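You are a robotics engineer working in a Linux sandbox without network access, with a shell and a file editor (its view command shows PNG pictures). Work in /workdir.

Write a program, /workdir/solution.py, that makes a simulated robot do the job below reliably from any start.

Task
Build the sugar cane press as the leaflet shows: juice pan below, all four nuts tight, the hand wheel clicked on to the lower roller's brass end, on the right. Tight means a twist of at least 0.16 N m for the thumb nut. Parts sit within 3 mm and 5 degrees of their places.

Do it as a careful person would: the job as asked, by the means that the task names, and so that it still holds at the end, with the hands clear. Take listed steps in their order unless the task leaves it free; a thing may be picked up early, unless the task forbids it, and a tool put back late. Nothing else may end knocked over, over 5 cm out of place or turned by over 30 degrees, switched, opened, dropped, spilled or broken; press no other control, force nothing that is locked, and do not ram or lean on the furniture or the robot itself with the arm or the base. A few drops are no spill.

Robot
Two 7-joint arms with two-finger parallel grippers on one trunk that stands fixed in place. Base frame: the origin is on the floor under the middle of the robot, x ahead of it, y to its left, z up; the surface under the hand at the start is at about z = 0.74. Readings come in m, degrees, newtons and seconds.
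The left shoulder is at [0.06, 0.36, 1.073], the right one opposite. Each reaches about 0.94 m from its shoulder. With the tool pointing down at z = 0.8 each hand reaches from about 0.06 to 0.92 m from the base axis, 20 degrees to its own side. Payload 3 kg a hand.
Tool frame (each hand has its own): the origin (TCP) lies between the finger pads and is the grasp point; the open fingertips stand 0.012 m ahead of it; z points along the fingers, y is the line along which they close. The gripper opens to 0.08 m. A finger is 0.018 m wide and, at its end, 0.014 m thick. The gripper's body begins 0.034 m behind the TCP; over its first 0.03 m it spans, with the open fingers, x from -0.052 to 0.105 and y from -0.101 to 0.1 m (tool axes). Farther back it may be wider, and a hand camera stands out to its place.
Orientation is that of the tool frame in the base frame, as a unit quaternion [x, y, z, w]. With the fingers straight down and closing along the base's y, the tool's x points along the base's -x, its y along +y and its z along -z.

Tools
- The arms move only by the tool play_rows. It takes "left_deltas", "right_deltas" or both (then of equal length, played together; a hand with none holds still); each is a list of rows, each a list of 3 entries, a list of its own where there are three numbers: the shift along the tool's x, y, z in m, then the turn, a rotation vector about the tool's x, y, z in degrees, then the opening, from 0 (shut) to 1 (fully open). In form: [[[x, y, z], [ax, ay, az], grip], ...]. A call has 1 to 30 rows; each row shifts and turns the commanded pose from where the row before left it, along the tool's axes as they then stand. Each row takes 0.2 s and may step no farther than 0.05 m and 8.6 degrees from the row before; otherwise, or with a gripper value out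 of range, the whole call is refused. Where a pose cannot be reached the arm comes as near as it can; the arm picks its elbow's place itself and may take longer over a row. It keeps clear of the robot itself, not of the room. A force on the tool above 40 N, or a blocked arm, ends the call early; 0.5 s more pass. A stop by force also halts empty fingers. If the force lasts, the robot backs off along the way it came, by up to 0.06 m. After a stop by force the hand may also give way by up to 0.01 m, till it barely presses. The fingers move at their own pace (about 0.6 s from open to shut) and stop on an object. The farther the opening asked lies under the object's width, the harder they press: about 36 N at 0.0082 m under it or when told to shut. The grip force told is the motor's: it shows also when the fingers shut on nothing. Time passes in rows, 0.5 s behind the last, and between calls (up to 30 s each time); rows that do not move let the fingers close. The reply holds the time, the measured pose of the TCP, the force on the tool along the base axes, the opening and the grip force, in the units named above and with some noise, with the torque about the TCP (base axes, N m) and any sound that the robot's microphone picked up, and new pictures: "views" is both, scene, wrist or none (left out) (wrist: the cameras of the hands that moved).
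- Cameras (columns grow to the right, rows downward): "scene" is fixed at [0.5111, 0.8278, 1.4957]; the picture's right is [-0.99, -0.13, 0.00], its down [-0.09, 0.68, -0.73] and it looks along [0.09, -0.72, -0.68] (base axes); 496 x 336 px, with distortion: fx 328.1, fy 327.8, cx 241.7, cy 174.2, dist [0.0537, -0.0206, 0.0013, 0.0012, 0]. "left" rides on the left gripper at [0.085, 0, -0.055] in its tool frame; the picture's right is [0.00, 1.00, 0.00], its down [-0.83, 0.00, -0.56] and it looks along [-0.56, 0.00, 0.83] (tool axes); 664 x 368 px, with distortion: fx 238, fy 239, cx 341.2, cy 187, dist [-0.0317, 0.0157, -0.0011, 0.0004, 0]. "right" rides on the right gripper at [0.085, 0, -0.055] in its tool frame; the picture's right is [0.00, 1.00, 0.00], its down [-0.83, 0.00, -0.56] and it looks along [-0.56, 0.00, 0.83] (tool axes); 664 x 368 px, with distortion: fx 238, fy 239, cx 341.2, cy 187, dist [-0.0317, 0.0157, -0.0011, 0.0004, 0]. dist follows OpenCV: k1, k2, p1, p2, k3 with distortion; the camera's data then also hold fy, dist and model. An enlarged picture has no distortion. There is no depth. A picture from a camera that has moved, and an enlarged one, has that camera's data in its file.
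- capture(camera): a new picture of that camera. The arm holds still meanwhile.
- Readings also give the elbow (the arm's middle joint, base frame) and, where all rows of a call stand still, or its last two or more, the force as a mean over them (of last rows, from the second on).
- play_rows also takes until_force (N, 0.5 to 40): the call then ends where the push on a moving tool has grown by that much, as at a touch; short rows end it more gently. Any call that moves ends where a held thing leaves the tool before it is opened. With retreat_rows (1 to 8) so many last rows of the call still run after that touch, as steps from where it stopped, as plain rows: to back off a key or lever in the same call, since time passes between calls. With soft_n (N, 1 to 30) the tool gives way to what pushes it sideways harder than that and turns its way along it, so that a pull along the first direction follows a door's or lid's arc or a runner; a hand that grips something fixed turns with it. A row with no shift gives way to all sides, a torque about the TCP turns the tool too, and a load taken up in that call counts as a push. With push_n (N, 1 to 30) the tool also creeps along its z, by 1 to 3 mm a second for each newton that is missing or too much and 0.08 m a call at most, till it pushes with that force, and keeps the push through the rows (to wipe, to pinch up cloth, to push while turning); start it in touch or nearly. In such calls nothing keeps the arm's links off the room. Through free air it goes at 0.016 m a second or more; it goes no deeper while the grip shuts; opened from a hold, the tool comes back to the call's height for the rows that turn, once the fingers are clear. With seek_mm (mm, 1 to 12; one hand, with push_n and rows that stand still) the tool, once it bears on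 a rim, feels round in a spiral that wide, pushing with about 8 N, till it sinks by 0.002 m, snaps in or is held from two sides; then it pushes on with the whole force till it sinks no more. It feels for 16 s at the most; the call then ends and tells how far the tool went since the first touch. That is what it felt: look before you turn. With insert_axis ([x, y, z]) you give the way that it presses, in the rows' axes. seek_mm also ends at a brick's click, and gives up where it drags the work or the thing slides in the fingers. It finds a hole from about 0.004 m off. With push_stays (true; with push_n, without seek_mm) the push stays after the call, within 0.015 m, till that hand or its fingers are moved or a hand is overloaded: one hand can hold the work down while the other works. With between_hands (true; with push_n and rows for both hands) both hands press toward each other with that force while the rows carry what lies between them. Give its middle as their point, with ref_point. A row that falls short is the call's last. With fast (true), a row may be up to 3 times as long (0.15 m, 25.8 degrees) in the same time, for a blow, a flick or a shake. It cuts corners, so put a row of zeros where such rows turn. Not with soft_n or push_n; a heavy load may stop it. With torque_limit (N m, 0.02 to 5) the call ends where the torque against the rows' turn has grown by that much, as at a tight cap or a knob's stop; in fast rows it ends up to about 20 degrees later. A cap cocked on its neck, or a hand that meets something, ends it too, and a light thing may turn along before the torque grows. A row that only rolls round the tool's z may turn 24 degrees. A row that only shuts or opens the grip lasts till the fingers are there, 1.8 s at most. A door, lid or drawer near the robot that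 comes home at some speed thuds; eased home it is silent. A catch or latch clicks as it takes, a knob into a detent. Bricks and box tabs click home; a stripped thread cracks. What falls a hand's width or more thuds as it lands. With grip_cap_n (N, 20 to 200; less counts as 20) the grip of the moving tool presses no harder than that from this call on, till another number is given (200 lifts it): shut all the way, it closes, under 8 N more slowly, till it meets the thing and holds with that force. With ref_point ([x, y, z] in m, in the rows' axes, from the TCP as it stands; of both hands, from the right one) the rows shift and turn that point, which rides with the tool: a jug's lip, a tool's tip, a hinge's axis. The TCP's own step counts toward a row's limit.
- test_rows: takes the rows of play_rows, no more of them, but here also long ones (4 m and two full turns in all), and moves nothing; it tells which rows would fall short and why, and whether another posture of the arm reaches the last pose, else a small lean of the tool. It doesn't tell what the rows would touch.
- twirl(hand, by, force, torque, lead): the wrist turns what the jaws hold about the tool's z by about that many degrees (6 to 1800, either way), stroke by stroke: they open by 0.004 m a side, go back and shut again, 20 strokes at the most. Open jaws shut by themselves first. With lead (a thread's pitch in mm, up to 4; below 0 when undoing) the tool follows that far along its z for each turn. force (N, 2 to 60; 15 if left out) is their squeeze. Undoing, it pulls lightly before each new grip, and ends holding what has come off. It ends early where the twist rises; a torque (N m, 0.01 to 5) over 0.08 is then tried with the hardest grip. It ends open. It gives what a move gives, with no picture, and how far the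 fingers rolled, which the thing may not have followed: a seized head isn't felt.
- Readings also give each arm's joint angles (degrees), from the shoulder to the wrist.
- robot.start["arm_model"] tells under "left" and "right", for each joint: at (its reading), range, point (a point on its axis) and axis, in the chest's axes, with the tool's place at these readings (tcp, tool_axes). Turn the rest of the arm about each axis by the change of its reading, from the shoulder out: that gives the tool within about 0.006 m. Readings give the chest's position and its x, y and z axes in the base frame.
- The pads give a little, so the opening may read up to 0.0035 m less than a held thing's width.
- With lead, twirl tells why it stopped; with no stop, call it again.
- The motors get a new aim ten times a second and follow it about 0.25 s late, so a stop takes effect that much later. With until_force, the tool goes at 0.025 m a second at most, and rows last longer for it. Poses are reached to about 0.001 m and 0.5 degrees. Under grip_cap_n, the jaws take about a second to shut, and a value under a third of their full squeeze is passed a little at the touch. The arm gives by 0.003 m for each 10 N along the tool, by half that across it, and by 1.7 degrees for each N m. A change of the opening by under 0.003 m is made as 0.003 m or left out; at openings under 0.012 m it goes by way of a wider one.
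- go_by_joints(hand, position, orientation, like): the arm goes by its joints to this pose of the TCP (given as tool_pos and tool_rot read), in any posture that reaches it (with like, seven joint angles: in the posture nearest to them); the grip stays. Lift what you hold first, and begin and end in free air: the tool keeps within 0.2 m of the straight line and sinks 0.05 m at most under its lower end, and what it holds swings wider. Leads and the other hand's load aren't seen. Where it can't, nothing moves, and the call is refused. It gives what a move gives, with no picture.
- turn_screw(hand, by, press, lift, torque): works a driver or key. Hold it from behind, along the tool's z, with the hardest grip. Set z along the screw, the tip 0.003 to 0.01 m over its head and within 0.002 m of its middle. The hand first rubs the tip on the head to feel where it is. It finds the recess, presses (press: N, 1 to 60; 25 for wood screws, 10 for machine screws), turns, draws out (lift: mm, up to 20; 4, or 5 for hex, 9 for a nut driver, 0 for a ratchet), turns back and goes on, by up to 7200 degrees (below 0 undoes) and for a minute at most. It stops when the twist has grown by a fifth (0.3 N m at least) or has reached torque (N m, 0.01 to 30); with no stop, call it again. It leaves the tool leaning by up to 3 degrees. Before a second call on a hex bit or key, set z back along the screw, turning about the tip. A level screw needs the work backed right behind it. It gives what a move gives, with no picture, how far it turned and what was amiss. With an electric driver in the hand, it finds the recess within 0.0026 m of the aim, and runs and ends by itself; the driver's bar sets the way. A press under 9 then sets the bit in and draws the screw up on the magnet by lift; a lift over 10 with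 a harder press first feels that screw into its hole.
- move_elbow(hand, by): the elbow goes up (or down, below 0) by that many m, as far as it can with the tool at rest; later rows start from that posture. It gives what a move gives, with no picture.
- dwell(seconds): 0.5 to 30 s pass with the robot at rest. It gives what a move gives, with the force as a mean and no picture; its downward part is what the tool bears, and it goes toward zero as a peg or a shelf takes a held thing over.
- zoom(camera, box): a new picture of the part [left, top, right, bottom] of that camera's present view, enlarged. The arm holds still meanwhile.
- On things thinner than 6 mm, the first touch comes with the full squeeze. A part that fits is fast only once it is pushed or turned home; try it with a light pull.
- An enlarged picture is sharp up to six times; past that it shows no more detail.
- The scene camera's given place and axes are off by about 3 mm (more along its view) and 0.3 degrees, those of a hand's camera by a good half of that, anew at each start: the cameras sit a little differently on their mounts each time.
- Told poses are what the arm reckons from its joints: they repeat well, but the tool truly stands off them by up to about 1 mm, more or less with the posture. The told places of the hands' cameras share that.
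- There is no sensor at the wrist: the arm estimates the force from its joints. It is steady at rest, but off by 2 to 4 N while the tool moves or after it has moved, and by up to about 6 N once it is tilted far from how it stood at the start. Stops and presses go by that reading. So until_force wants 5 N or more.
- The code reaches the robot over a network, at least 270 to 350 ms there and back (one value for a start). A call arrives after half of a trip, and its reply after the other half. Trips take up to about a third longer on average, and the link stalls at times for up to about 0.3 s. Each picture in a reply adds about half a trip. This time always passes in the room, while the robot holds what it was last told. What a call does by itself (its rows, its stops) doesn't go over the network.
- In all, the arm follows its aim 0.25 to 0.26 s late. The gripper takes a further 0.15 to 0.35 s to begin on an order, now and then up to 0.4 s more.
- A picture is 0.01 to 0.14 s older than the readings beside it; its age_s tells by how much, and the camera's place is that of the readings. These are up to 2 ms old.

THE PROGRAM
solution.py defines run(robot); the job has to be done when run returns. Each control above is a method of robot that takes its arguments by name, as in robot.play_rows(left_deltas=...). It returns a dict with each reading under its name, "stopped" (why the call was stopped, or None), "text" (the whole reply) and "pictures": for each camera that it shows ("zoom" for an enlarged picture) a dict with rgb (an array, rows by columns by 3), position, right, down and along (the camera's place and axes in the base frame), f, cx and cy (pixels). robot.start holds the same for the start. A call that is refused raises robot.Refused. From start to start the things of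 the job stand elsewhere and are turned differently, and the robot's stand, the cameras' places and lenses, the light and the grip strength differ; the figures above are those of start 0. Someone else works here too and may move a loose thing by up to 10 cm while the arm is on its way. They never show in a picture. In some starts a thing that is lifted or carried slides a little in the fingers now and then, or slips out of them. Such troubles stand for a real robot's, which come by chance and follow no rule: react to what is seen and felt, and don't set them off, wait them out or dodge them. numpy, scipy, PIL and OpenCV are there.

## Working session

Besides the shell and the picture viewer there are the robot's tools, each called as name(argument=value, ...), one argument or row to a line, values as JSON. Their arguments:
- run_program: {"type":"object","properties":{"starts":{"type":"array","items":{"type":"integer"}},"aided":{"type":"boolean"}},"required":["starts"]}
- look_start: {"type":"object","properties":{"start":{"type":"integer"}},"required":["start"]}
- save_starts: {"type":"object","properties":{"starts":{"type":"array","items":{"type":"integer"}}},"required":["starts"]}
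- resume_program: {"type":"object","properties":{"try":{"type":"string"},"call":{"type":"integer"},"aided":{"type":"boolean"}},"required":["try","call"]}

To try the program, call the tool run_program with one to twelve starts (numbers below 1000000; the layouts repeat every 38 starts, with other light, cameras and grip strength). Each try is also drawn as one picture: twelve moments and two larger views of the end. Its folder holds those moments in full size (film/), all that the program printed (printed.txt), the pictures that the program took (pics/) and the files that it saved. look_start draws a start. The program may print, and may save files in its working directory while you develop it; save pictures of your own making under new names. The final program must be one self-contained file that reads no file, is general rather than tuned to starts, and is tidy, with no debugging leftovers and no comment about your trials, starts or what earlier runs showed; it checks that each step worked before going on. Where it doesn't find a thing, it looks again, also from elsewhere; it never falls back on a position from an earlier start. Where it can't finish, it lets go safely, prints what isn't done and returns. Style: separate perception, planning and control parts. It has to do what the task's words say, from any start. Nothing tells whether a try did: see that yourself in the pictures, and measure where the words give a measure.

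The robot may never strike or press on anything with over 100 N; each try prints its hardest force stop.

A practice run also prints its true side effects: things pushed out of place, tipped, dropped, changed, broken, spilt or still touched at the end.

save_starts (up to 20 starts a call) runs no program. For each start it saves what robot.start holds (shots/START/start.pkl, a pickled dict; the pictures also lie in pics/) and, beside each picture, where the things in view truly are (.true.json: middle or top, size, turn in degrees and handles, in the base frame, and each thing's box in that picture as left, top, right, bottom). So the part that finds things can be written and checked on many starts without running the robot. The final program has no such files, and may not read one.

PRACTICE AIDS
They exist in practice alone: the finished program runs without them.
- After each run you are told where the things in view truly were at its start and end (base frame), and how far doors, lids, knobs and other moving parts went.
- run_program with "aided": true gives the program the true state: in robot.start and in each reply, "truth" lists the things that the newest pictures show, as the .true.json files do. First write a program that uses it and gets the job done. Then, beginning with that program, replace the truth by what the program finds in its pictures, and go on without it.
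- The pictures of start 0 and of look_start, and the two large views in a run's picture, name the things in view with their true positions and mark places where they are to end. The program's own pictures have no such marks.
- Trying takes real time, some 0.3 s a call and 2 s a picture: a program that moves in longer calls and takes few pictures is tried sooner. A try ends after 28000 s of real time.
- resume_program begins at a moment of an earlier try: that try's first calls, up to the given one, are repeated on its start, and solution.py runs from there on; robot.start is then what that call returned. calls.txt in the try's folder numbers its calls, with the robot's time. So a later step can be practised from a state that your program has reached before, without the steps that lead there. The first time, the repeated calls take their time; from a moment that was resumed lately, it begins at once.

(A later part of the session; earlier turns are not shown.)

```bash
cd /workdir; ls; ls src dev runs; wc -l src/*
```

```text
dev
pics
runs
shots
solution.py
src
start0
dev:
build.sh
cal_frame.py
cal_parts.py
colstat.py
dt.py
eng0.py
lib.py
mk.sh
mont.py
probe_lib.py
t_det.py
vt.py

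runs:
002_start1
004_start8
005_start8
006_start8
007_start8
008_start40
008_start43
008_start48
008_start53
008_start66
008_start72

src:
a_geometry.py
b_parts.py
c_perception.py
   81 src/a_geometry.py
  188 src/b_parts.py
  400 src/c_perception.py
  669 total
```

```bash
cd /workdir; cat src/a_geometry.py src/b_parts.py
```

```text
"""Builds the sugar cane press in the order of its leaflet.

Parts of this file: geometry, perception, planning, control and the job itself.
Lengths are in metres and angles in degrees; a pose is a 4 x 4 matrix.
"""
import itertools
from dataclasses import dataclass, field

import cv2
import numpy as np
from scipy.optimize import least_squares
from scipy.spatial.transform import Rotation

# ============================================================================
# Geometry
# ============================================================================

X, Y, Z = np.eye(3)


def shift(x=0.0, y=0.0, z=0.0):
    pose = np.eye(4)
    pose[:3, 3] = x, y, z
    return pose


def turn(axis, degrees=1.0):
    pose = np.eye(4)
    pose[:3, :3] = cv2.Rodrigues(np.radians(degrees) * np.asarray(axis, float))[0]
    return pose


def placed(pose, position):
    """The same orientation at another position."""
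    pose = pose.copy()
    pose[:3, 3] = position
    return pose


def inverse(pose):
    result = np.eye(4)
    result[:3, :3] = pose[:3, :3].T
    result[:3, 3] = -pose[:3, :3].T @ pose[:3, 3]
    return result


def carry(pose, points):
    return np.asarray(points, float) @ pose[:3, :3].T + pose[:3, 3]


def rotation_vector(matrix):
    return Rotation.from_matrix(matrix[:3, :3]).as_rotvec(degrees=True)


def angle_between(a, b):
    return np.degrees(np.arctan2(np.linalg.norm(np.cross(a, b)), np.dot(a, b)))


def distance(a, b):
    return np.linalg.norm(a[:3, 3] - b[:3, 3])


def bearing_of(vector):
    return np.degrees(np.arctan2(vector[1], vector[0]))


def wrap(degrees):
    return (degrees + 180.0) % 360.0 - 180.0


def box(x, y, z):
    """Corners of a box, given its two limits on each axis."""
    return np.array(list(itertools.product(x, y, z)), float)


def lathe(axis, profile, centre=(0, 0, 0), sides=32):
    """Corners of a convex round solid; profile lists (place on the axis, radius)."""
    u, v = np.roll(axis, 1), np.roll(axis, 2)
    angles = np.linspace(0, 2 * np.pi, sides, endpoint=False)
    circle = np.outer(np.cos(angles), u) + np.outer(np.sin(angles), v)
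    return np.vstack([centre + axis * at + radius * circle for at, radius in profile])


# ============================================================================
# The press and its parts
#
# Axes of the frame and of every seated part: x away from the robot, y to the
# left along the rollers, z up. The frame's origin lies on the table.
# ============================================================================

TABLE = 0.74
PLATE_TOP = 0.010
PEDESTAL_TOP = 0.070
STUD_TOP = 0.187
STUD_X, STUD_Y, STUD_RADIUS = 0.030, 0.062, 0.004
BOTTOM_HEIGHT, SPACER_HEIGHT, CLAMP_HEIGHT = 0.022, 0.050, 0.032
LOWER_AXIS = PEDESTAL_TOP + BOTTOM_HEIGHT
UPPER_AXIS = LOWER_AXIS + SPACER_HEIGHT
CLAMP_TOP = UPPER_AXIS + CLAMP_HEIGHT
NUT_HEIGHT, NUT_RADIUS = 0.017, 0.0136
ROLLER_RADIUS, SHOULDER, BRASS_END = 0.022, 0.082, 0.102
RIM, RIM_TUBE, HUB_FACE, CAP_FACE = 0.053, 0.0065, 0.0135, 0.0165
PAN_X, PAN_Y, PAN_HEIGHT = 0.075, 0.049, 0.030
LEAFLET_WIDTH, LEAFLET_DEPTH, LEAFLET_HEIGHT = 0.42, 0.14, 0.265
SIDES = (-1, 1)


@dataclass(eq=False)
class Kind:
    """A sort of part: what a camera sees of it, and the room that it takes."""
    name: str
    count: int
    shade: str          # the colour by which it is searched for
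    solids: list        # (corners of a convex piece, its colour)
    balls: np.ndarray   # rows of x, y, z, radius that cover its surface
    rests: list         # poses in which it can lie on the table, the usual ones first
    period: float       # turn about the vertical after which it looks the same
    size: float         # its narrow side as seen from above


@dataclass(eq=False)
class Thing:
    kind: Kind
    pose: np.ndarray
    seated: bool = False
    extra: np.ndarray = field(default_factory=lambda: np.zeros((0, 4)))

    @property
    def position(self):
        return self.pose[:3, 3]

    def balls(self):
        return np.vstack([carry_balls(self.pose, self.kind.balls), self.extra])


def carry_balls(pose, balls):
    return np.column_stack([carry(pose, balls[:, :3]), balls[:, 3]])


def rod(start, end, radius, gap=0.004):
    count = int(np.linalg.norm(np.subtract(end, start)) / gap) + 2
    return np.column_stack([np.linspace(start, end, count), np.full(count, radius)])


def shell(x, y, z, gap=0.008):
    """Balls of no size over the faces of a box."""
    ticks = [np.linspace(low, high, int(abs(high - low) / gap) + 2) for low, high in (x, y, z)]
    grid = np.array(list(itertools.product(*ticks)))
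    outer = np.isin(grid[:, 0], x) | np.isin(grid[:, 1], y) | np.isin(grid[:, 2], z)
    return np.column_stack([grid[outer], np.zeros(outer.sum())])


def stud_tip(x, y):
    profile = [(STUD_TOP - 0.013, 0.0041), (STUD_TOP - 0.001, 0.0041), (STUD_TOP, 0.0033)]
    return lathe(Z, profile, (x, y, 0), 16)


def make_frame():
    plate = (-0.088, 0.088), (-0.085, 0.085), (0, PLATE_TOP)
    solids, balls = [(box(*plate), "green")], [shell(*plate, gap=0.012)]
    for side in SIDES:
        pedestal = (-0.045, 0.045), (side * 0.052, side * 0.072), (PLATE_TOP, PEDESTAL_TOP)
        lug = (-0.012, 0.012), (side * 0.085, side * 0.107), (0, 0.005)
        solids += [(box(*pedestal), "green"), (box(*lug), "green")]
        balls += [shell(*pedestal), shell(*lug)]
        for end in SIDES:
            x, y = end * STUD_X, side * STUD_Y
            solids.append((stud_tip(x, y), "grey"))
            balls.append(rod((x, y, PEDESTAL_TOP), (x, y, STUD_TOP - 0.003), STUD_RADIUS))
    return Kind("frame", 1, "green", solids, np.vstack(balls), [np.eye(4)], 180, 0.17)


def make_bearing(name, height, shade, notched_below, notched_above):
    top, across = height / 2, (-0.01, 0.01)
    waist = (-top + 0.007 * notched_below, top - 0.007 * notched_above)
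    solids = [(box((end * 0.009, end * 0.042), across, (-top, top)), shade) for end in SIDES]
    solids.append((box((-0.009, 0.009), across, waist), shade))
    solids += [(lathe(Z, [(top, 0.00475)], (end * STUD_X, 0, 0), 24), "hole") for end in SIDES]
    balls = shell((-0.042, 0.042), across, (-top, top), gap=0.006)
    return Kind(name, 2, shade, solids, balls, [shift(z=top)], 180, 0.02)


def make_roller(name, driven):
    """Polished flanks mirror the table, so the grey part is slimmer than the roller."""
    right = SHOULDER if driven else 0.076
    solids = [(lathe(Y, [(-0.0495, 0.0185), (0.0495, 0.0185)], sides=16), "grey"),
              (lathe(Y, [(-right, 0.0065), (0.076, 0.0065)], sides=16), "grey")]
    balls = [rod((0, -0.072, 0), (0, 0.072, 0), 0.008)]
    for angle in range(0, 360, 20):
        balls.append(carry_balls(turn(Y, angle), rod((0, -0.05, ROLLER_RADIUS), (0, 0.05, ROLLER_RADIUS), 0, 0.01)))
    if driven:
        profile = [(-SHOULDER, 0.0055), (0.002 - BRASS_END, 0.0055), (-BRASS_END, 0.004)]
        solids.append((lathe(Y, profile, sides=16), "brass"))
        balls.append(rod((0, -0.076, 0), (0, 0.005 - BRASS_END, 0), 0.007))
    rests = [shift(z=0.030), shift(z=ROLLER_RADIUS)]
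    return Kind(name, 1, "grey", solids, np.vstack(balls), rests, 180, 0.037)


def make_nut():
    top = NUT_HEIGHT / 2
    solids = [(lathe(Z, [(0.006 - top, NUT_RADIUS), (top - 0.001, NUT_RADIUS), (top, 0.0128)]), "brass"),
              (lathe(Z, [(-top, 0.009), (0.006 - top, 0.009)], sides=16), "brass"),
              (lathe(Z, [(top, 0.00425)], sides=24), "hole")]
    rim = lathe(Z, [(-0.003, 0.014), (top, 0.014), (top, 0.007), (-top, 0.009)], sides=16)
    return Kind("thumb nut", 4, "brass", solids, np.column_stack([rim, np.zeros(len(rim))]),
                [shift(z=top)], 0, 0.027)


def make_wheel():
    section = lathe(X, [(0, RIM_TUBE)], (0, 0, RIM), 12)
    solids = [(np.vstack([carry(turn(Y, angle), section), carry(turn(Y, angle + 12), section)]), "red")
              for angle in range(0, 360, 12)]
    solids.append((lathe(Y, [(-0.012, 0.0125), (HUB_FACE, 0.0125)], sides=24), "red"))
    solids.append((lathe(Y, [(-0.012, 0.008), (-CAP_FACE, 0.008)], sides=24), "brass"))
    rim, web = lathe(Y, [(0, RIM)], sides=72), lathe(Y, [(0, 0.025), (0, 0.038)], sides=24)
    balls = np.vstack([np.column_stack([rim, np.full(len(rim), RIM_TUBE)]),
                       np.column_stack([web, np.full(len(web), 0.004)]),
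                       rod((0, -0.004, 0), (0, 0.002, 0), 0.0135)])
    return Kind("hand wheel", 1, "red", solids, balls, [shift(z=0.065)], 180, 0.013)


def make_pan():
    top = PAN_HEIGHT / 2
    mouth = np.vstack([lathe(Z, [(top, 0.01)], (end * (PAN_X - 0.01), side * (PAN_Y - 0.01), 0), 16)
                       for end in SIDES for side in SIDES])
    balls = shell((-PAN_X, PAN_X), (-PAN_Y, PAN_Y), (-top, top))
    rim = (np.abs(balls[:, 0]) == PAN_X) | (np.abs(balls[:, 1]) == PAN_Y)
    return Kind("juice pan", 1, "grey", [(mouth, "grey")], balls[rim | (balls[:, 2] == -top)],
                [shift(z=top)], 180, 0.098)


def make_leaflet():
    half = LEAFLET_WIDTH / 2
    corners = np.array([(x, y, z) for x, z in ((0, 0), (LEAFLET_DEPTH, LEAFLET_HEIGHT)) for y in (-half, half)])
    lines = [rod((0, y, 0), (LEAFLET_DEPTH, y, LEAFLET_HEIGHT), 0.004, 0.015) for y in np.linspace(-half, half, 29)]
    stand = [rod((0.19, y, 0), (0.19, y, 0.2), 0.01, 0.02) for y in (-half, half)]
    return Kind("leaflet", 1, "grey", [(corners, "grey")], np.vstack(lines + stand), [np.eye(4)], 360, 0.2)


FRAME = make_frame()
LEAFLET = make_leaflet()
PAN = make_pan()
BOTTOM = make_bearing("bottom bearing", BOTTOM_HEIGHT, "white", False, True)
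SPACER = make_bearing("spacer bearing", SPACER_HEIGHT, "blue", True, True)
CLAMP = make_bearing("clamp bearing", CLAMP_HEIGHT, "black", True, False)
DRIVE_ROLLER = make_roller("drive roller", True)
PLAIN_ROLLER = make_roller("plain roller", False)
NUT = make_nut()
WHEEL = make_wheel()
BEARINGS = (BOTTOM, SPACER, CLAMP)
ROLLERS = (DRIVE_ROLLER, PLAIN_ROLLER)
LOOSE_KINDS = (PAN, WHEEL, *ROLLERS, *BEARINGS, NUT)

# The hand, in tool axes: the camera's mount, and boxes round what can touch.
CAMERA = shift(0.085, 0, -0.055) @ turn(Y, -34.29) @ turn(Z, 90)
HAND_BOXES = [
    ((-0.021, 0.021), (-0.103, 0.103), (-0.060, -0.034)),
    ((-0.029, 0.029), (-0.103, 0.103), (-0.150, -0.060)),
    ((-0.047, 0.047), (-0.047, 0.047), (-0.150, -0.100)),
    ((-0.053, -0.025), (-0.045, 0.045), (-0.086, -0.044)),
]
CAMERA_BODY = shift(0.093, 0, -0.067) @ turn(Y, -34.29), 0.0135
CAMERA_ARM = np.array([0.084, 0, -0.073]), np.array([0.030, 0, -0.094]), 0.0065


def finger_boxes(opening):
    steps = (0.0095, 0.0145, (-0.010, 0.012)), (0.011, 0.021, (-0.017, -0.010)), (0.012, 0.027, (-0.034, -0.017))
    return [((-wide, wide), tuple(sorted((side * opening / 2, side * (opening / 2 + thick)))), along)
            for side in SIDES for wide, thick, along in steps]
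```

```bash
cd /workdir; cat src/c_perception.py
```

```text
# ============================================================================
# Perception
# ============================================================================

# Colours as (log red/green, log blue/green), reckoned from that of the table.
PALETTE = {"wood": (0.0, 0.0), "grey": (-0.21, 0.38), "green": (-0.72, 0.07), "blue": (-0.58, 0.81),
           "red": (0.72, 0.27), "brass": (0.06, -0.50), "clay": (0.33, 0.03)}


def tones(rgb):
    """Two colour ratios and the brightness of each pixel, all as logarithms."""
    level = np.log(cv2.GaussianBlur(rgb.astype(np.float32), (0, 0), 0.8) + 4)
    return np.dstack([level[..., 0] - level[..., 1], level[..., 2] - level[..., 1], level[..., 1]])


def table_tone(rgb):
    """The tone of the wooden table in a wide picture; it serves as the white balance."""
    tone = tones(rgb).reshape(-1, 3)
    warmth = tone[:, 0] - tone[:, 1]
    low, high = np.percentile(warmth, [60, 90])
    return np.median(tone[(warmth >= low) & (warmth <= high)], axis=0)


def ramp(values, low, high):
    return np.clip((values - low) / (high - low), 0, 1)


def fill(mask, pixels):
    corners = cv2.convexHull(np.clip(pixels, -2e4, 2e4).astype(np.float32))
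    cv2.fillConvexPoly(mask, np.round(corners * 16).astype(np.int32), 1, shift=4)
    return mask


def grown(mask, pixels):
    size = 2 * int(round(pixels)) + 1
    return cv2.dilate(mask, cv2.getStructuringElement(cv2.MORPH_ELLIPSE, (size, size)))


class View:
    """One undistorted picture of a hand's camera, with what hides parts of it."""

    def __init__(self, picture, correction, wood, opening):
        self.focal = picture["f"]
        self.centre = np.array([picture["cx"], picture["cy"]])
        self.told = shift(*picture["position"])
        axes = np.column_stack([picture["right"], picture["down"], picture["along"]])
        self.told[:3, :3] = Rotation.from_matrix(axes).as_matrix()
        self.pose = self.told @ correction
        self.tool = self.told @ inverse(CAMERA)
        self.tone = tones(picture["rgb"]) - np.float32(wood)
        self.shape = self.tone.shape[:2]
        self.shades = self._shades()
        self.hidden = np.zeros(self.shape, np.uint8)
        for limits in finger_boxes(opening):
            self.hide(carry(self.tool, box(*limits)), 0.001)

    def _shades(self):
        """For each colour, how surely every pixel has it."""
        red, blue, light = (self.tone[..., channel] for channel in range(3))
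        near = {name: np.exp(-np.minimum(((red - a) ** 2 + (blue - b) ** 2) / 0.05, 60))
                for name, (a, b) in PALETTE.items()}
        total = sum(near.values())
        shades = {name: value / total for name, value in near.items()}
        weight = cv2.blur(shades["wood"], (121, 121)) + 0.02
        self.light = light - cv2.blur(shades["wood"] * light, (121, 121)) / weight
        plain = shades["grey"] + shades["wood"]
        shades["white"] = np.maximum(shades["grey"] * ramp(self.light, -0.35, -0.1), plain * ramp(self.light, 0.35, 0.55))
        shades["black"] = np.maximum(shades["grey"] * ramp(-self.light, -0.05, 0.15), plain * ramp(-self.light, 0.6, 0.9))
        glare = ramp(self.light, 0.3, 0.5) * ramp(-blue, -0.3, -0.2)
        shades["brass"] = np.maximum(shades["brass"], glare)
        shades["hole"] = -1.5 * light
        return shades

    def project(self, points, pose=None):
        """Pixels and depths of points given in the base frame."""
        local = carry(inverse(self.pose if pose is None else pose), np.atleast_2d(points))
        depth = np.maximum(local[:, 2], 0.005)
        return local[:, :2] / depth[:, None] * self.focal + self.centre, depth

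    def on_level(self, pixels, height):
        """Where the rays through these pixels meet a level plane."""
        flat = (np.atleast_2d(pixels) - self.centre) / self.focal
        rays = np.column_stack([flat, np.ones(len(flat))]) @ self.pose[:3, :3].T
        reach = (height - self.pose[2, 3]) / np.minimum(rays[:, 2], -0.05)
        return self.pose[:3, 3] + rays * reach[:, None]

    def scale(self, point):
        """Pixels per metre at a point."""
        return self.focal / self.project(point)[1][0]

    def hide(self, corners, margin):
        pixels, depth = self.project(corners)
        if depth.min() > 0.01:
            self.hidden |= grown(fill(np.zeros(self.shape, np.uint8), pixels), margin * self.focal / depth.mean() + 1)

    def shows(self, pixels):
        column, row = np.round(np.clip(pixels, -1e4, 1e4)).astype(int).T
        seen = (column > 2) & (column < self.shape[1] - 3) & (row > 2) & (row < self.shape[0] - 3)
        seen[seen] = self.hidden[row[seen], column[seen]] == 0
        return seen

    def read(self, image, pixels):
        grid = np.float32(pixels).reshape(len(pixels), -1, 2)
        values = cv2.remap(image, grid[..., 0], grid[..., 1], cv2.INTER_LINEAR, borderMode=cv2.BORDER_REPLICATE)
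        return values.reshape(np.shape(pixels)[:-1])

    def share(self, shade, points):
        """The mean sureness of a colour over those of the points that are in sight."""
        pixels = self.project(points)[0]
        pixels = pixels[self.shows(pixels)]
        return float(self.read(self.shades[shade], pixels).mean()) if len(pixels) else 0.0


# ---- Fitting a known shape to the edges in pictures -------------------------

@dataclass
class Edges:
    """Points on a shape's outline, and where a picture shows an edge beside each."""
    points: np.ndarray    # in the shape's own axes
    pixels: np.ndarray
    normals: np.ndarray
    metres: np.ndarray    # the size of a pixel there
    miss: np.ndarray      # pixels from the outline to the edge; infinite where none is seen
    shades: np.ndarray


@dataclass
class Fit:
    pose: np.ndarray
    correction: np.ndarray
    agreement: dict       # per colour: the share of the outline that lies on an edge

    @property
    def score(self):
        return float(np.mean(list(self.agreement.values()))) if self.agreement else 0.0


def trace(view, camera, solids, pose, reach):
    """Searches the picture across the outline of the solids, up to reach metres each way."""
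    projected = [view.project(carry(pose, corners), camera) for corners, _ in solids]
    cover = {}
    for (_, shade), (pixels, _) in zip(solids, projected):
        fill(cover.setdefault(shade, np.zeros(view.shape, np.uint8)), pixels)
    pieces = []
    for (corners, shade), (pixels, depth) in zip(solids, projected):
        first = cv2.convexHull(pixels.astype(np.float32), returnPoints=False)[:, 0]
        second = np.roll(first, -1)
        sides = pixels[second] - pixels[first]
        lengths = np.linalg.norm(sides, axis=1) + 1e-9
        starts = np.concatenate([[0], np.cumsum(lengths)])
        stations = np.arange(1, starts[-1], np.clip(starts[-1] / 60, 1.5, 5))
        side = np.searchsorted(starts, stations, side="right") - 1
        part = (stations - starts[side]) / lengths[side]
        spots = pixels[first[side]] + sides[side] * part[:, None]
        normals = np.column_stack([sides[side, 1], -sides[side, 0]]) / lengths[side, None]
        outside = spots + 2.5 * normals
        keep = view.shows(outside) & view.shows(spots - 2.5 * normals)
        column, row = np.round(outside[keep]).astype(int).T
        keep[keep] = cover[shade][row, column] == 0
        if not keep.any():
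            continue
        a, b, part, spots, normals = first[side[keep]], second[side[keep]], part[keep], spots[keep], normals[keep]
        part = part * depth[a] / (part * depth[a] + (1 - part) * depth[b])
        metres = depth.mean() / view.focal
        miss = nearest_edge(view, shade, spots, normals, np.clip(reach / metres, 2.5, 60))
        pieces.append((corners[a] + (corners[b] - corners[a]) * part[:, None],
                       spots + normals * np.where(np.isfinite(miss), miss, 0)[:, None], normals,
                       np.full(len(spots), metres), miss, np.full(len(spots), shade, "U8")))
    return Edges(*map(np.concatenate, zip(*pieces))) if pieces else None


def nearest_edge(view, shade, spots, normals, reach):
    """How far along each normal the colour falls off most steeply."""
    steps = np.arange(-np.ceil(reach) - 2, np.ceil(reach) + 2.1, 0.5)
    profile = view.read(view.shades[shade], spots[:, None] + normals[:, None] * steps[None, :, None])
    fall, steps = profile[:, :-6] - profile[:, 6:], steps[3:-3]
    best = np.argmax(np.minimum(fall, 0.6 + 0.2 * fall) * np.exp(-0.5 * (steps / reach) ** 2), axis=1)
    peak = fall[np.arange(len(best)), best]
    weight = np.clip(fall - 0.5 * peak[:, None], 0, None) * (np.abs(steps - steps[best, None]) < 3)
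    middle = (weight * steps).sum(axis=1) / (weight.sum(axis=1) + 1e-9)
    return np.where(peak > 0.15, middle, np.inf)


def fit(views, solids, pose, freedom, reaches, axes=np.eye(3), camera_freedom=None):
    """Moves a shape till its outline lies on the edges in the views.

    freedom holds how far it may plausibly shift along and turn about the axes;
    with camera_freedom, the camera's seat on its mount is fitted as well.
    """
    spread = np.concatenate([freedom, np.zeros(6) if camera_freedom is None else camera_freedom])
    free = np.flatnonzero(spread)

    def unpack(values):
        change = np.zeros(12)
        change[free] = values * spread[free]
        moved = placed(turn(axes @ change[3:6]) @ pose, pose[:3, 3] + axes @ change[:3])
        return moved, shift(*change[6:9]) @ turn(change[9:])

    def traces(values, reach):
        moved, correction = unpack(values)
        found = [(view, trace(view, view.pose @ correction, solids, moved, reach)) for view in views]
        return [(view, edges) for view, edges in found if edges is not None]

    def misses(values, found, reach):
        moved, correction = unpack(values)
        errors = []
        for view, edges in found:
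            pixels = view.project(carry(moved, edges.points), view.pose @ correction)[0]
            error = ((pixels - edges.pixels) * edges.normals).sum(axis=1)
            errors.append((error / np.maximum(reach / 3 / edges.metres, 0.5))[np.isfinite(edges.miss)])
        error = np.concatenate(errors)
        return np.concatenate([0.5 * np.sign(error) * np.sqrt(np.log1p(error ** 2)), values])

    values = np.zeros(len(free))
    for reach in reaches:
        found = traces(values, reach)
        if found:
            values = least_squares(misses, values, args=(found, reach), max_nfev=8).x
    found = [edges for _, edges in traces(values, 0.001)]
    agreement = {}
    if found:
        close = np.concatenate([np.abs(edges.miss) < np.maximum(1.3, 0.0006 / edges.metres) for edges in found])
        shades = np.concatenate([edges.shades for edges in found])
        agreement = {str(shade): float(close[shades == shade].mean()) for shade in np.unique(shades)}
    return Fit(*unpack(values), agreement)


# ---- Searching a picture for parts -------------------------------------------

ON_TABLE = (0.02, 0.02, 0, 0, 0, 15)
UNSEEN = 0.3


def silhouette(view, kind, pose, corner=(0, 0), shape=None, shades=None):
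    mask = np.zeros(shape or view.shape, np.uint8)
    for corners, shade in kind.solids:
        if shade in (shades or (kind.shade,)):
            fill(mask, view.project(carry(pose, corners))[0] - corner)
    return mask


def stencil(mask, margin):
    """Weights that sum to one on a silhouette and to minus one on a band round it."""
    band = grown(mask, margin) - mask
    return np.float32(mask / max(mask.sum(), 1) - band / max(band.sum(), 1))


def seeds(view, kind, shade):
    """Places in the picture where enough of the kind's colour lies together."""
    middle = view.on_level(view.centre, TABLE)[0]
    size = max(kind.size * view.scale(middle), 3.0)
    dense = cv2.blur(shade, (int(size) | 1, int(size) | 1))
    if kind is WHEEL:
        dense = cv2.blur(shade, (int(7 * size) | 1, int(7 * size) | 1)) * 5
    extent = np.ptp(kind.balls[:, :3], axis=0).max() * view.scale(middle)
    places = []
    while len(places) < 14:
        _, peak, _, pixel = cv2.minMaxLoc(dense)
        if peak < 0.45:
            break
        places.append(np.array(pixel, float))
        cv2.circle(dense, pixel, int(max(0.5 * extent, size)), 0, -1)
    return places


def match(view, kind, shade, seed, rests):
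    """The best overlap of the kind's silhouette with its colour near a seed, and that pose."""
    extent = np.ptp(kind.balls[:, :3], axis=0).max()
    best = (-1.0, None)
    for rest in rests:
        level = TABLE + rest[2, 3]
        place = view.on_level(seed, level)[0]
        scale = view.scale(place)
        half, slack = int((0.75 * extent + 0.01) * scale) + 3, int(0.55 * extent * scale) + 2
        span = 2 * (half + slack) + 1
        move = np.float32([[1, 0, half + slack - seed[0]], [0, 1, half + slack - seed[1]]])
        patch = cv2.warpAffine(shade, move, (span, span), borderValue=UNSEEN)
        for heading in np.arange(0, max(kind.period, 1), 10):
            pose = placed(turn(Z, heading) @ rest, place)
            mask = silhouette(view, kind, pose, seed - half, (2 * half + 1,) * 2)
            overlap = cv2.matchTemplate(patch, stencil(mask, max(0.006 * scale, 2)), cv2.TM_CCORR)
            _, score, _, spot = cv2.minMaxLoc(overlap)
            if score > best[0]:
                best = score, placed(pose, view.on_level(seed + spot - slack, level)[0])
    return best


def overlap(view, kind, pose):
    """How well the kind's silhouette at a pose covers its colour and no more, from -1 to 1."""
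    shade = np.where(view.hidden, UNSEEN, view.shades[kind.shade])
    margin = np.clip(0.005 * view.scale(pose[:3, 3]), 2, 15)
    return float((stencil(silhouette(view, kind, pose), margin) * shade).sum())


def hole_contrast(view, kind, pose):
    """How much darker than the face round them the part's holes are, and how light that face is."""
    contrasts, faces = [], []
    for corners, shade in kind.solids:
        if shade == "hole":
            middle = corners.mean(axis=0)
            inner, outer = (view.project(carry(pose, middle + (corners - middle) * size))[0] for size in (0.4, 1.6))
            if view.shows(inner).all():
                faces.append(np.median(view.read(view.light, outer)))
                contrasts.append(faces[-1] - np.mean(view.read(view.light, inner)))
    return (min(contrasts), np.mean(faces)) if contrasts else (0.0, 0.0)


def brass_share(view, kind, pose):
    corners = next(corners for corners, shade in kind.solids if shade == "brass")
    middle = corners.mean(axis=0)
    return view.share("brass", carry(pose, middle + 0.5 * (corners - middle)))


def confirm(view, kind, pose):
    """Fits a rough find and checks its telling marks; gives (kind, pose, sureness) or None."""
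    if kind in ROLLERS:
        pose = fit([view], PLAIN_ROLLER.solids, pose, ON_TABLE, (0.006, 0.003)).pose
        pose = max((pose, pose @ turn(Z, 180)), key=lambda option: brass_share(view, DRIVE_ROLLER, option))
        kind = DRIVE_ROLLER if brass_share(view, DRIVE_ROLLER, pose) > 0.3 else PLAIN_ROLLER
    freedom = (0.02, 0.02, 0, 0, 0, 0) if kind is NUT else ON_TABLE
    result = fit([view], kind.solids, pose, freedom, (0.006, 0.003, 0.0015))
    pose = result.pose
    if kind is WHEEL:
        pose = max((pose, pose @ turn(Z, 180)), key=lambda option: brass_share(view, WHEEL, option))
    sureness = overlap(view, kind, pose)
    if kind in BEARINGS or kind is NUT:
        contrast, face = hole_contrast(view, kind, pose)
        wrong_face = (kind is BOTTOM and face < 0.15) or (kind is CLAMP and face > 0.0)
        if contrast < 0.15 or wrong_face:
            return None
    return (kind, pose, sureness) if sureness > LEAST_OVERLAP[kind.shade] else None


LEAST_OVERLAP = {"green": 0.4, "grey": 0.5, "white": 0.5, "blue": 0.5, "black": 0.5, "brass": 0.4, "red": 0.35}


def table_mask(view):
    wood = np.uint8(view.shades["wood"] > 0.6)
    wood = cv2.morphologyEx(wood, cv2.MORPH_OPEN, np.ones((9, 9), np.uint8))
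    rows, columns = np.nonzero(wood)
    if len(rows) < 100:
        return np.ones(view.shape, np.uint8)
    return grown(fill(np.zeros(view.shape, np.uint8), np.column_stack([columns, rows])), 6)


def search(view, kinds):
    """All parts of these kinds that the view shows, as (kind, pose, sureness)."""
    finds = []
    open_ground = table_mask(view) * (1 - view.hidden)
    for kind in kinds:
        if kind is PLAIN_ROLLER and DRIVE_ROLLER in kinds:
            continue
        shade = np.float32(np.where(view.hidden, UNSEEN, view.shades[kind.shade]))
        rough = [match(view, kind, shade, seed, kind.rests[:1]) for seed in seeds(view, kind, shade * open_ground)]
        for score, pose in sorted(rough, key=lambda option: -option[0]):
            pixel = view.project(pose[:3, 3])[0]
            if score < 0.8 * LEAST_OVERLAP[kind.shade] or not view.shows(pixel)[0]:
                continue
            if not open_ground[int(pixel[0, 1]), int(pixel[0, 0])]:
                continue
            find = confirm(view, kind, pose)
            if find:
                finds.append(find)
                covered = silhouette(view, find[0], find[1], shades=(kind.shade, "brass"))
                if kind is WHEEL:
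                    covered |= grown(fill(np.zeros_like(covered), view.project(carry(find[1], WHEEL.solids[-2][0]))[0]), 4)
                open_ground = open_ground * (1 - grown(covered, 2))
    return finds


def leaflet_foot(view, frame):
    """Points on the line where the leaflet stands on the table behind the frame."""
    paper = np.uint8((view.shades["grey"] > 0.6) & (view.light > -0.1) & (view.hidden == 0))
    size = int(0.008 * view.scale(frame[:3, 3])) | 1
    paper = cv2.morphologyEx(paper, cv2.MORPH_OPEN, np.ones((size, size), np.uint8))
    count, labels = cv2.connectedComponents(paper)
    best = np.zeros((0, 3))
    for label in range(1, count):
        rows, columns = np.nonzero(labels == label)
        points = view.on_level(np.column_stack([columns, rows]), TABLE)
        near, ahead = points[:, 0].min(), frame[0, 3]
        foot = points[points[:, 0] < near + 0.045]
        if (ahead + 0.12 < near < ahead + 0.32 and len(rows) > len(best) and np.ptp(foot[:, 1]) > 0.17
                and abs(np.median(foot[:, 1]) - frame[1, 3]) < 0.3):
            best = foot
    return best


def locate_leaflet(views, frame):
    """The leaflet's pose, or None where no view shows it."""
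    feet = np.vstack([leaflet_foot(view, frame) for view in views])
    if len(feet) == 0:
        return None
    left, right = np.percentile(feet[:, 1], [99.8, 0.2])
    options = [fit(views, LEAFLET.solids, shift(np.percentile(feet[:, 0], 15), middle, TABLE),
                   (0.03, 0.05, 0, 0, 0, 5), (0.03, 0.015, 0.006, 0.003))
               for middle in (left - LEAFLET_WIDTH / 2, right + LEAFLET_WIDTH / 2)]
    return max(options, key=lambda option: option.score).pose
```

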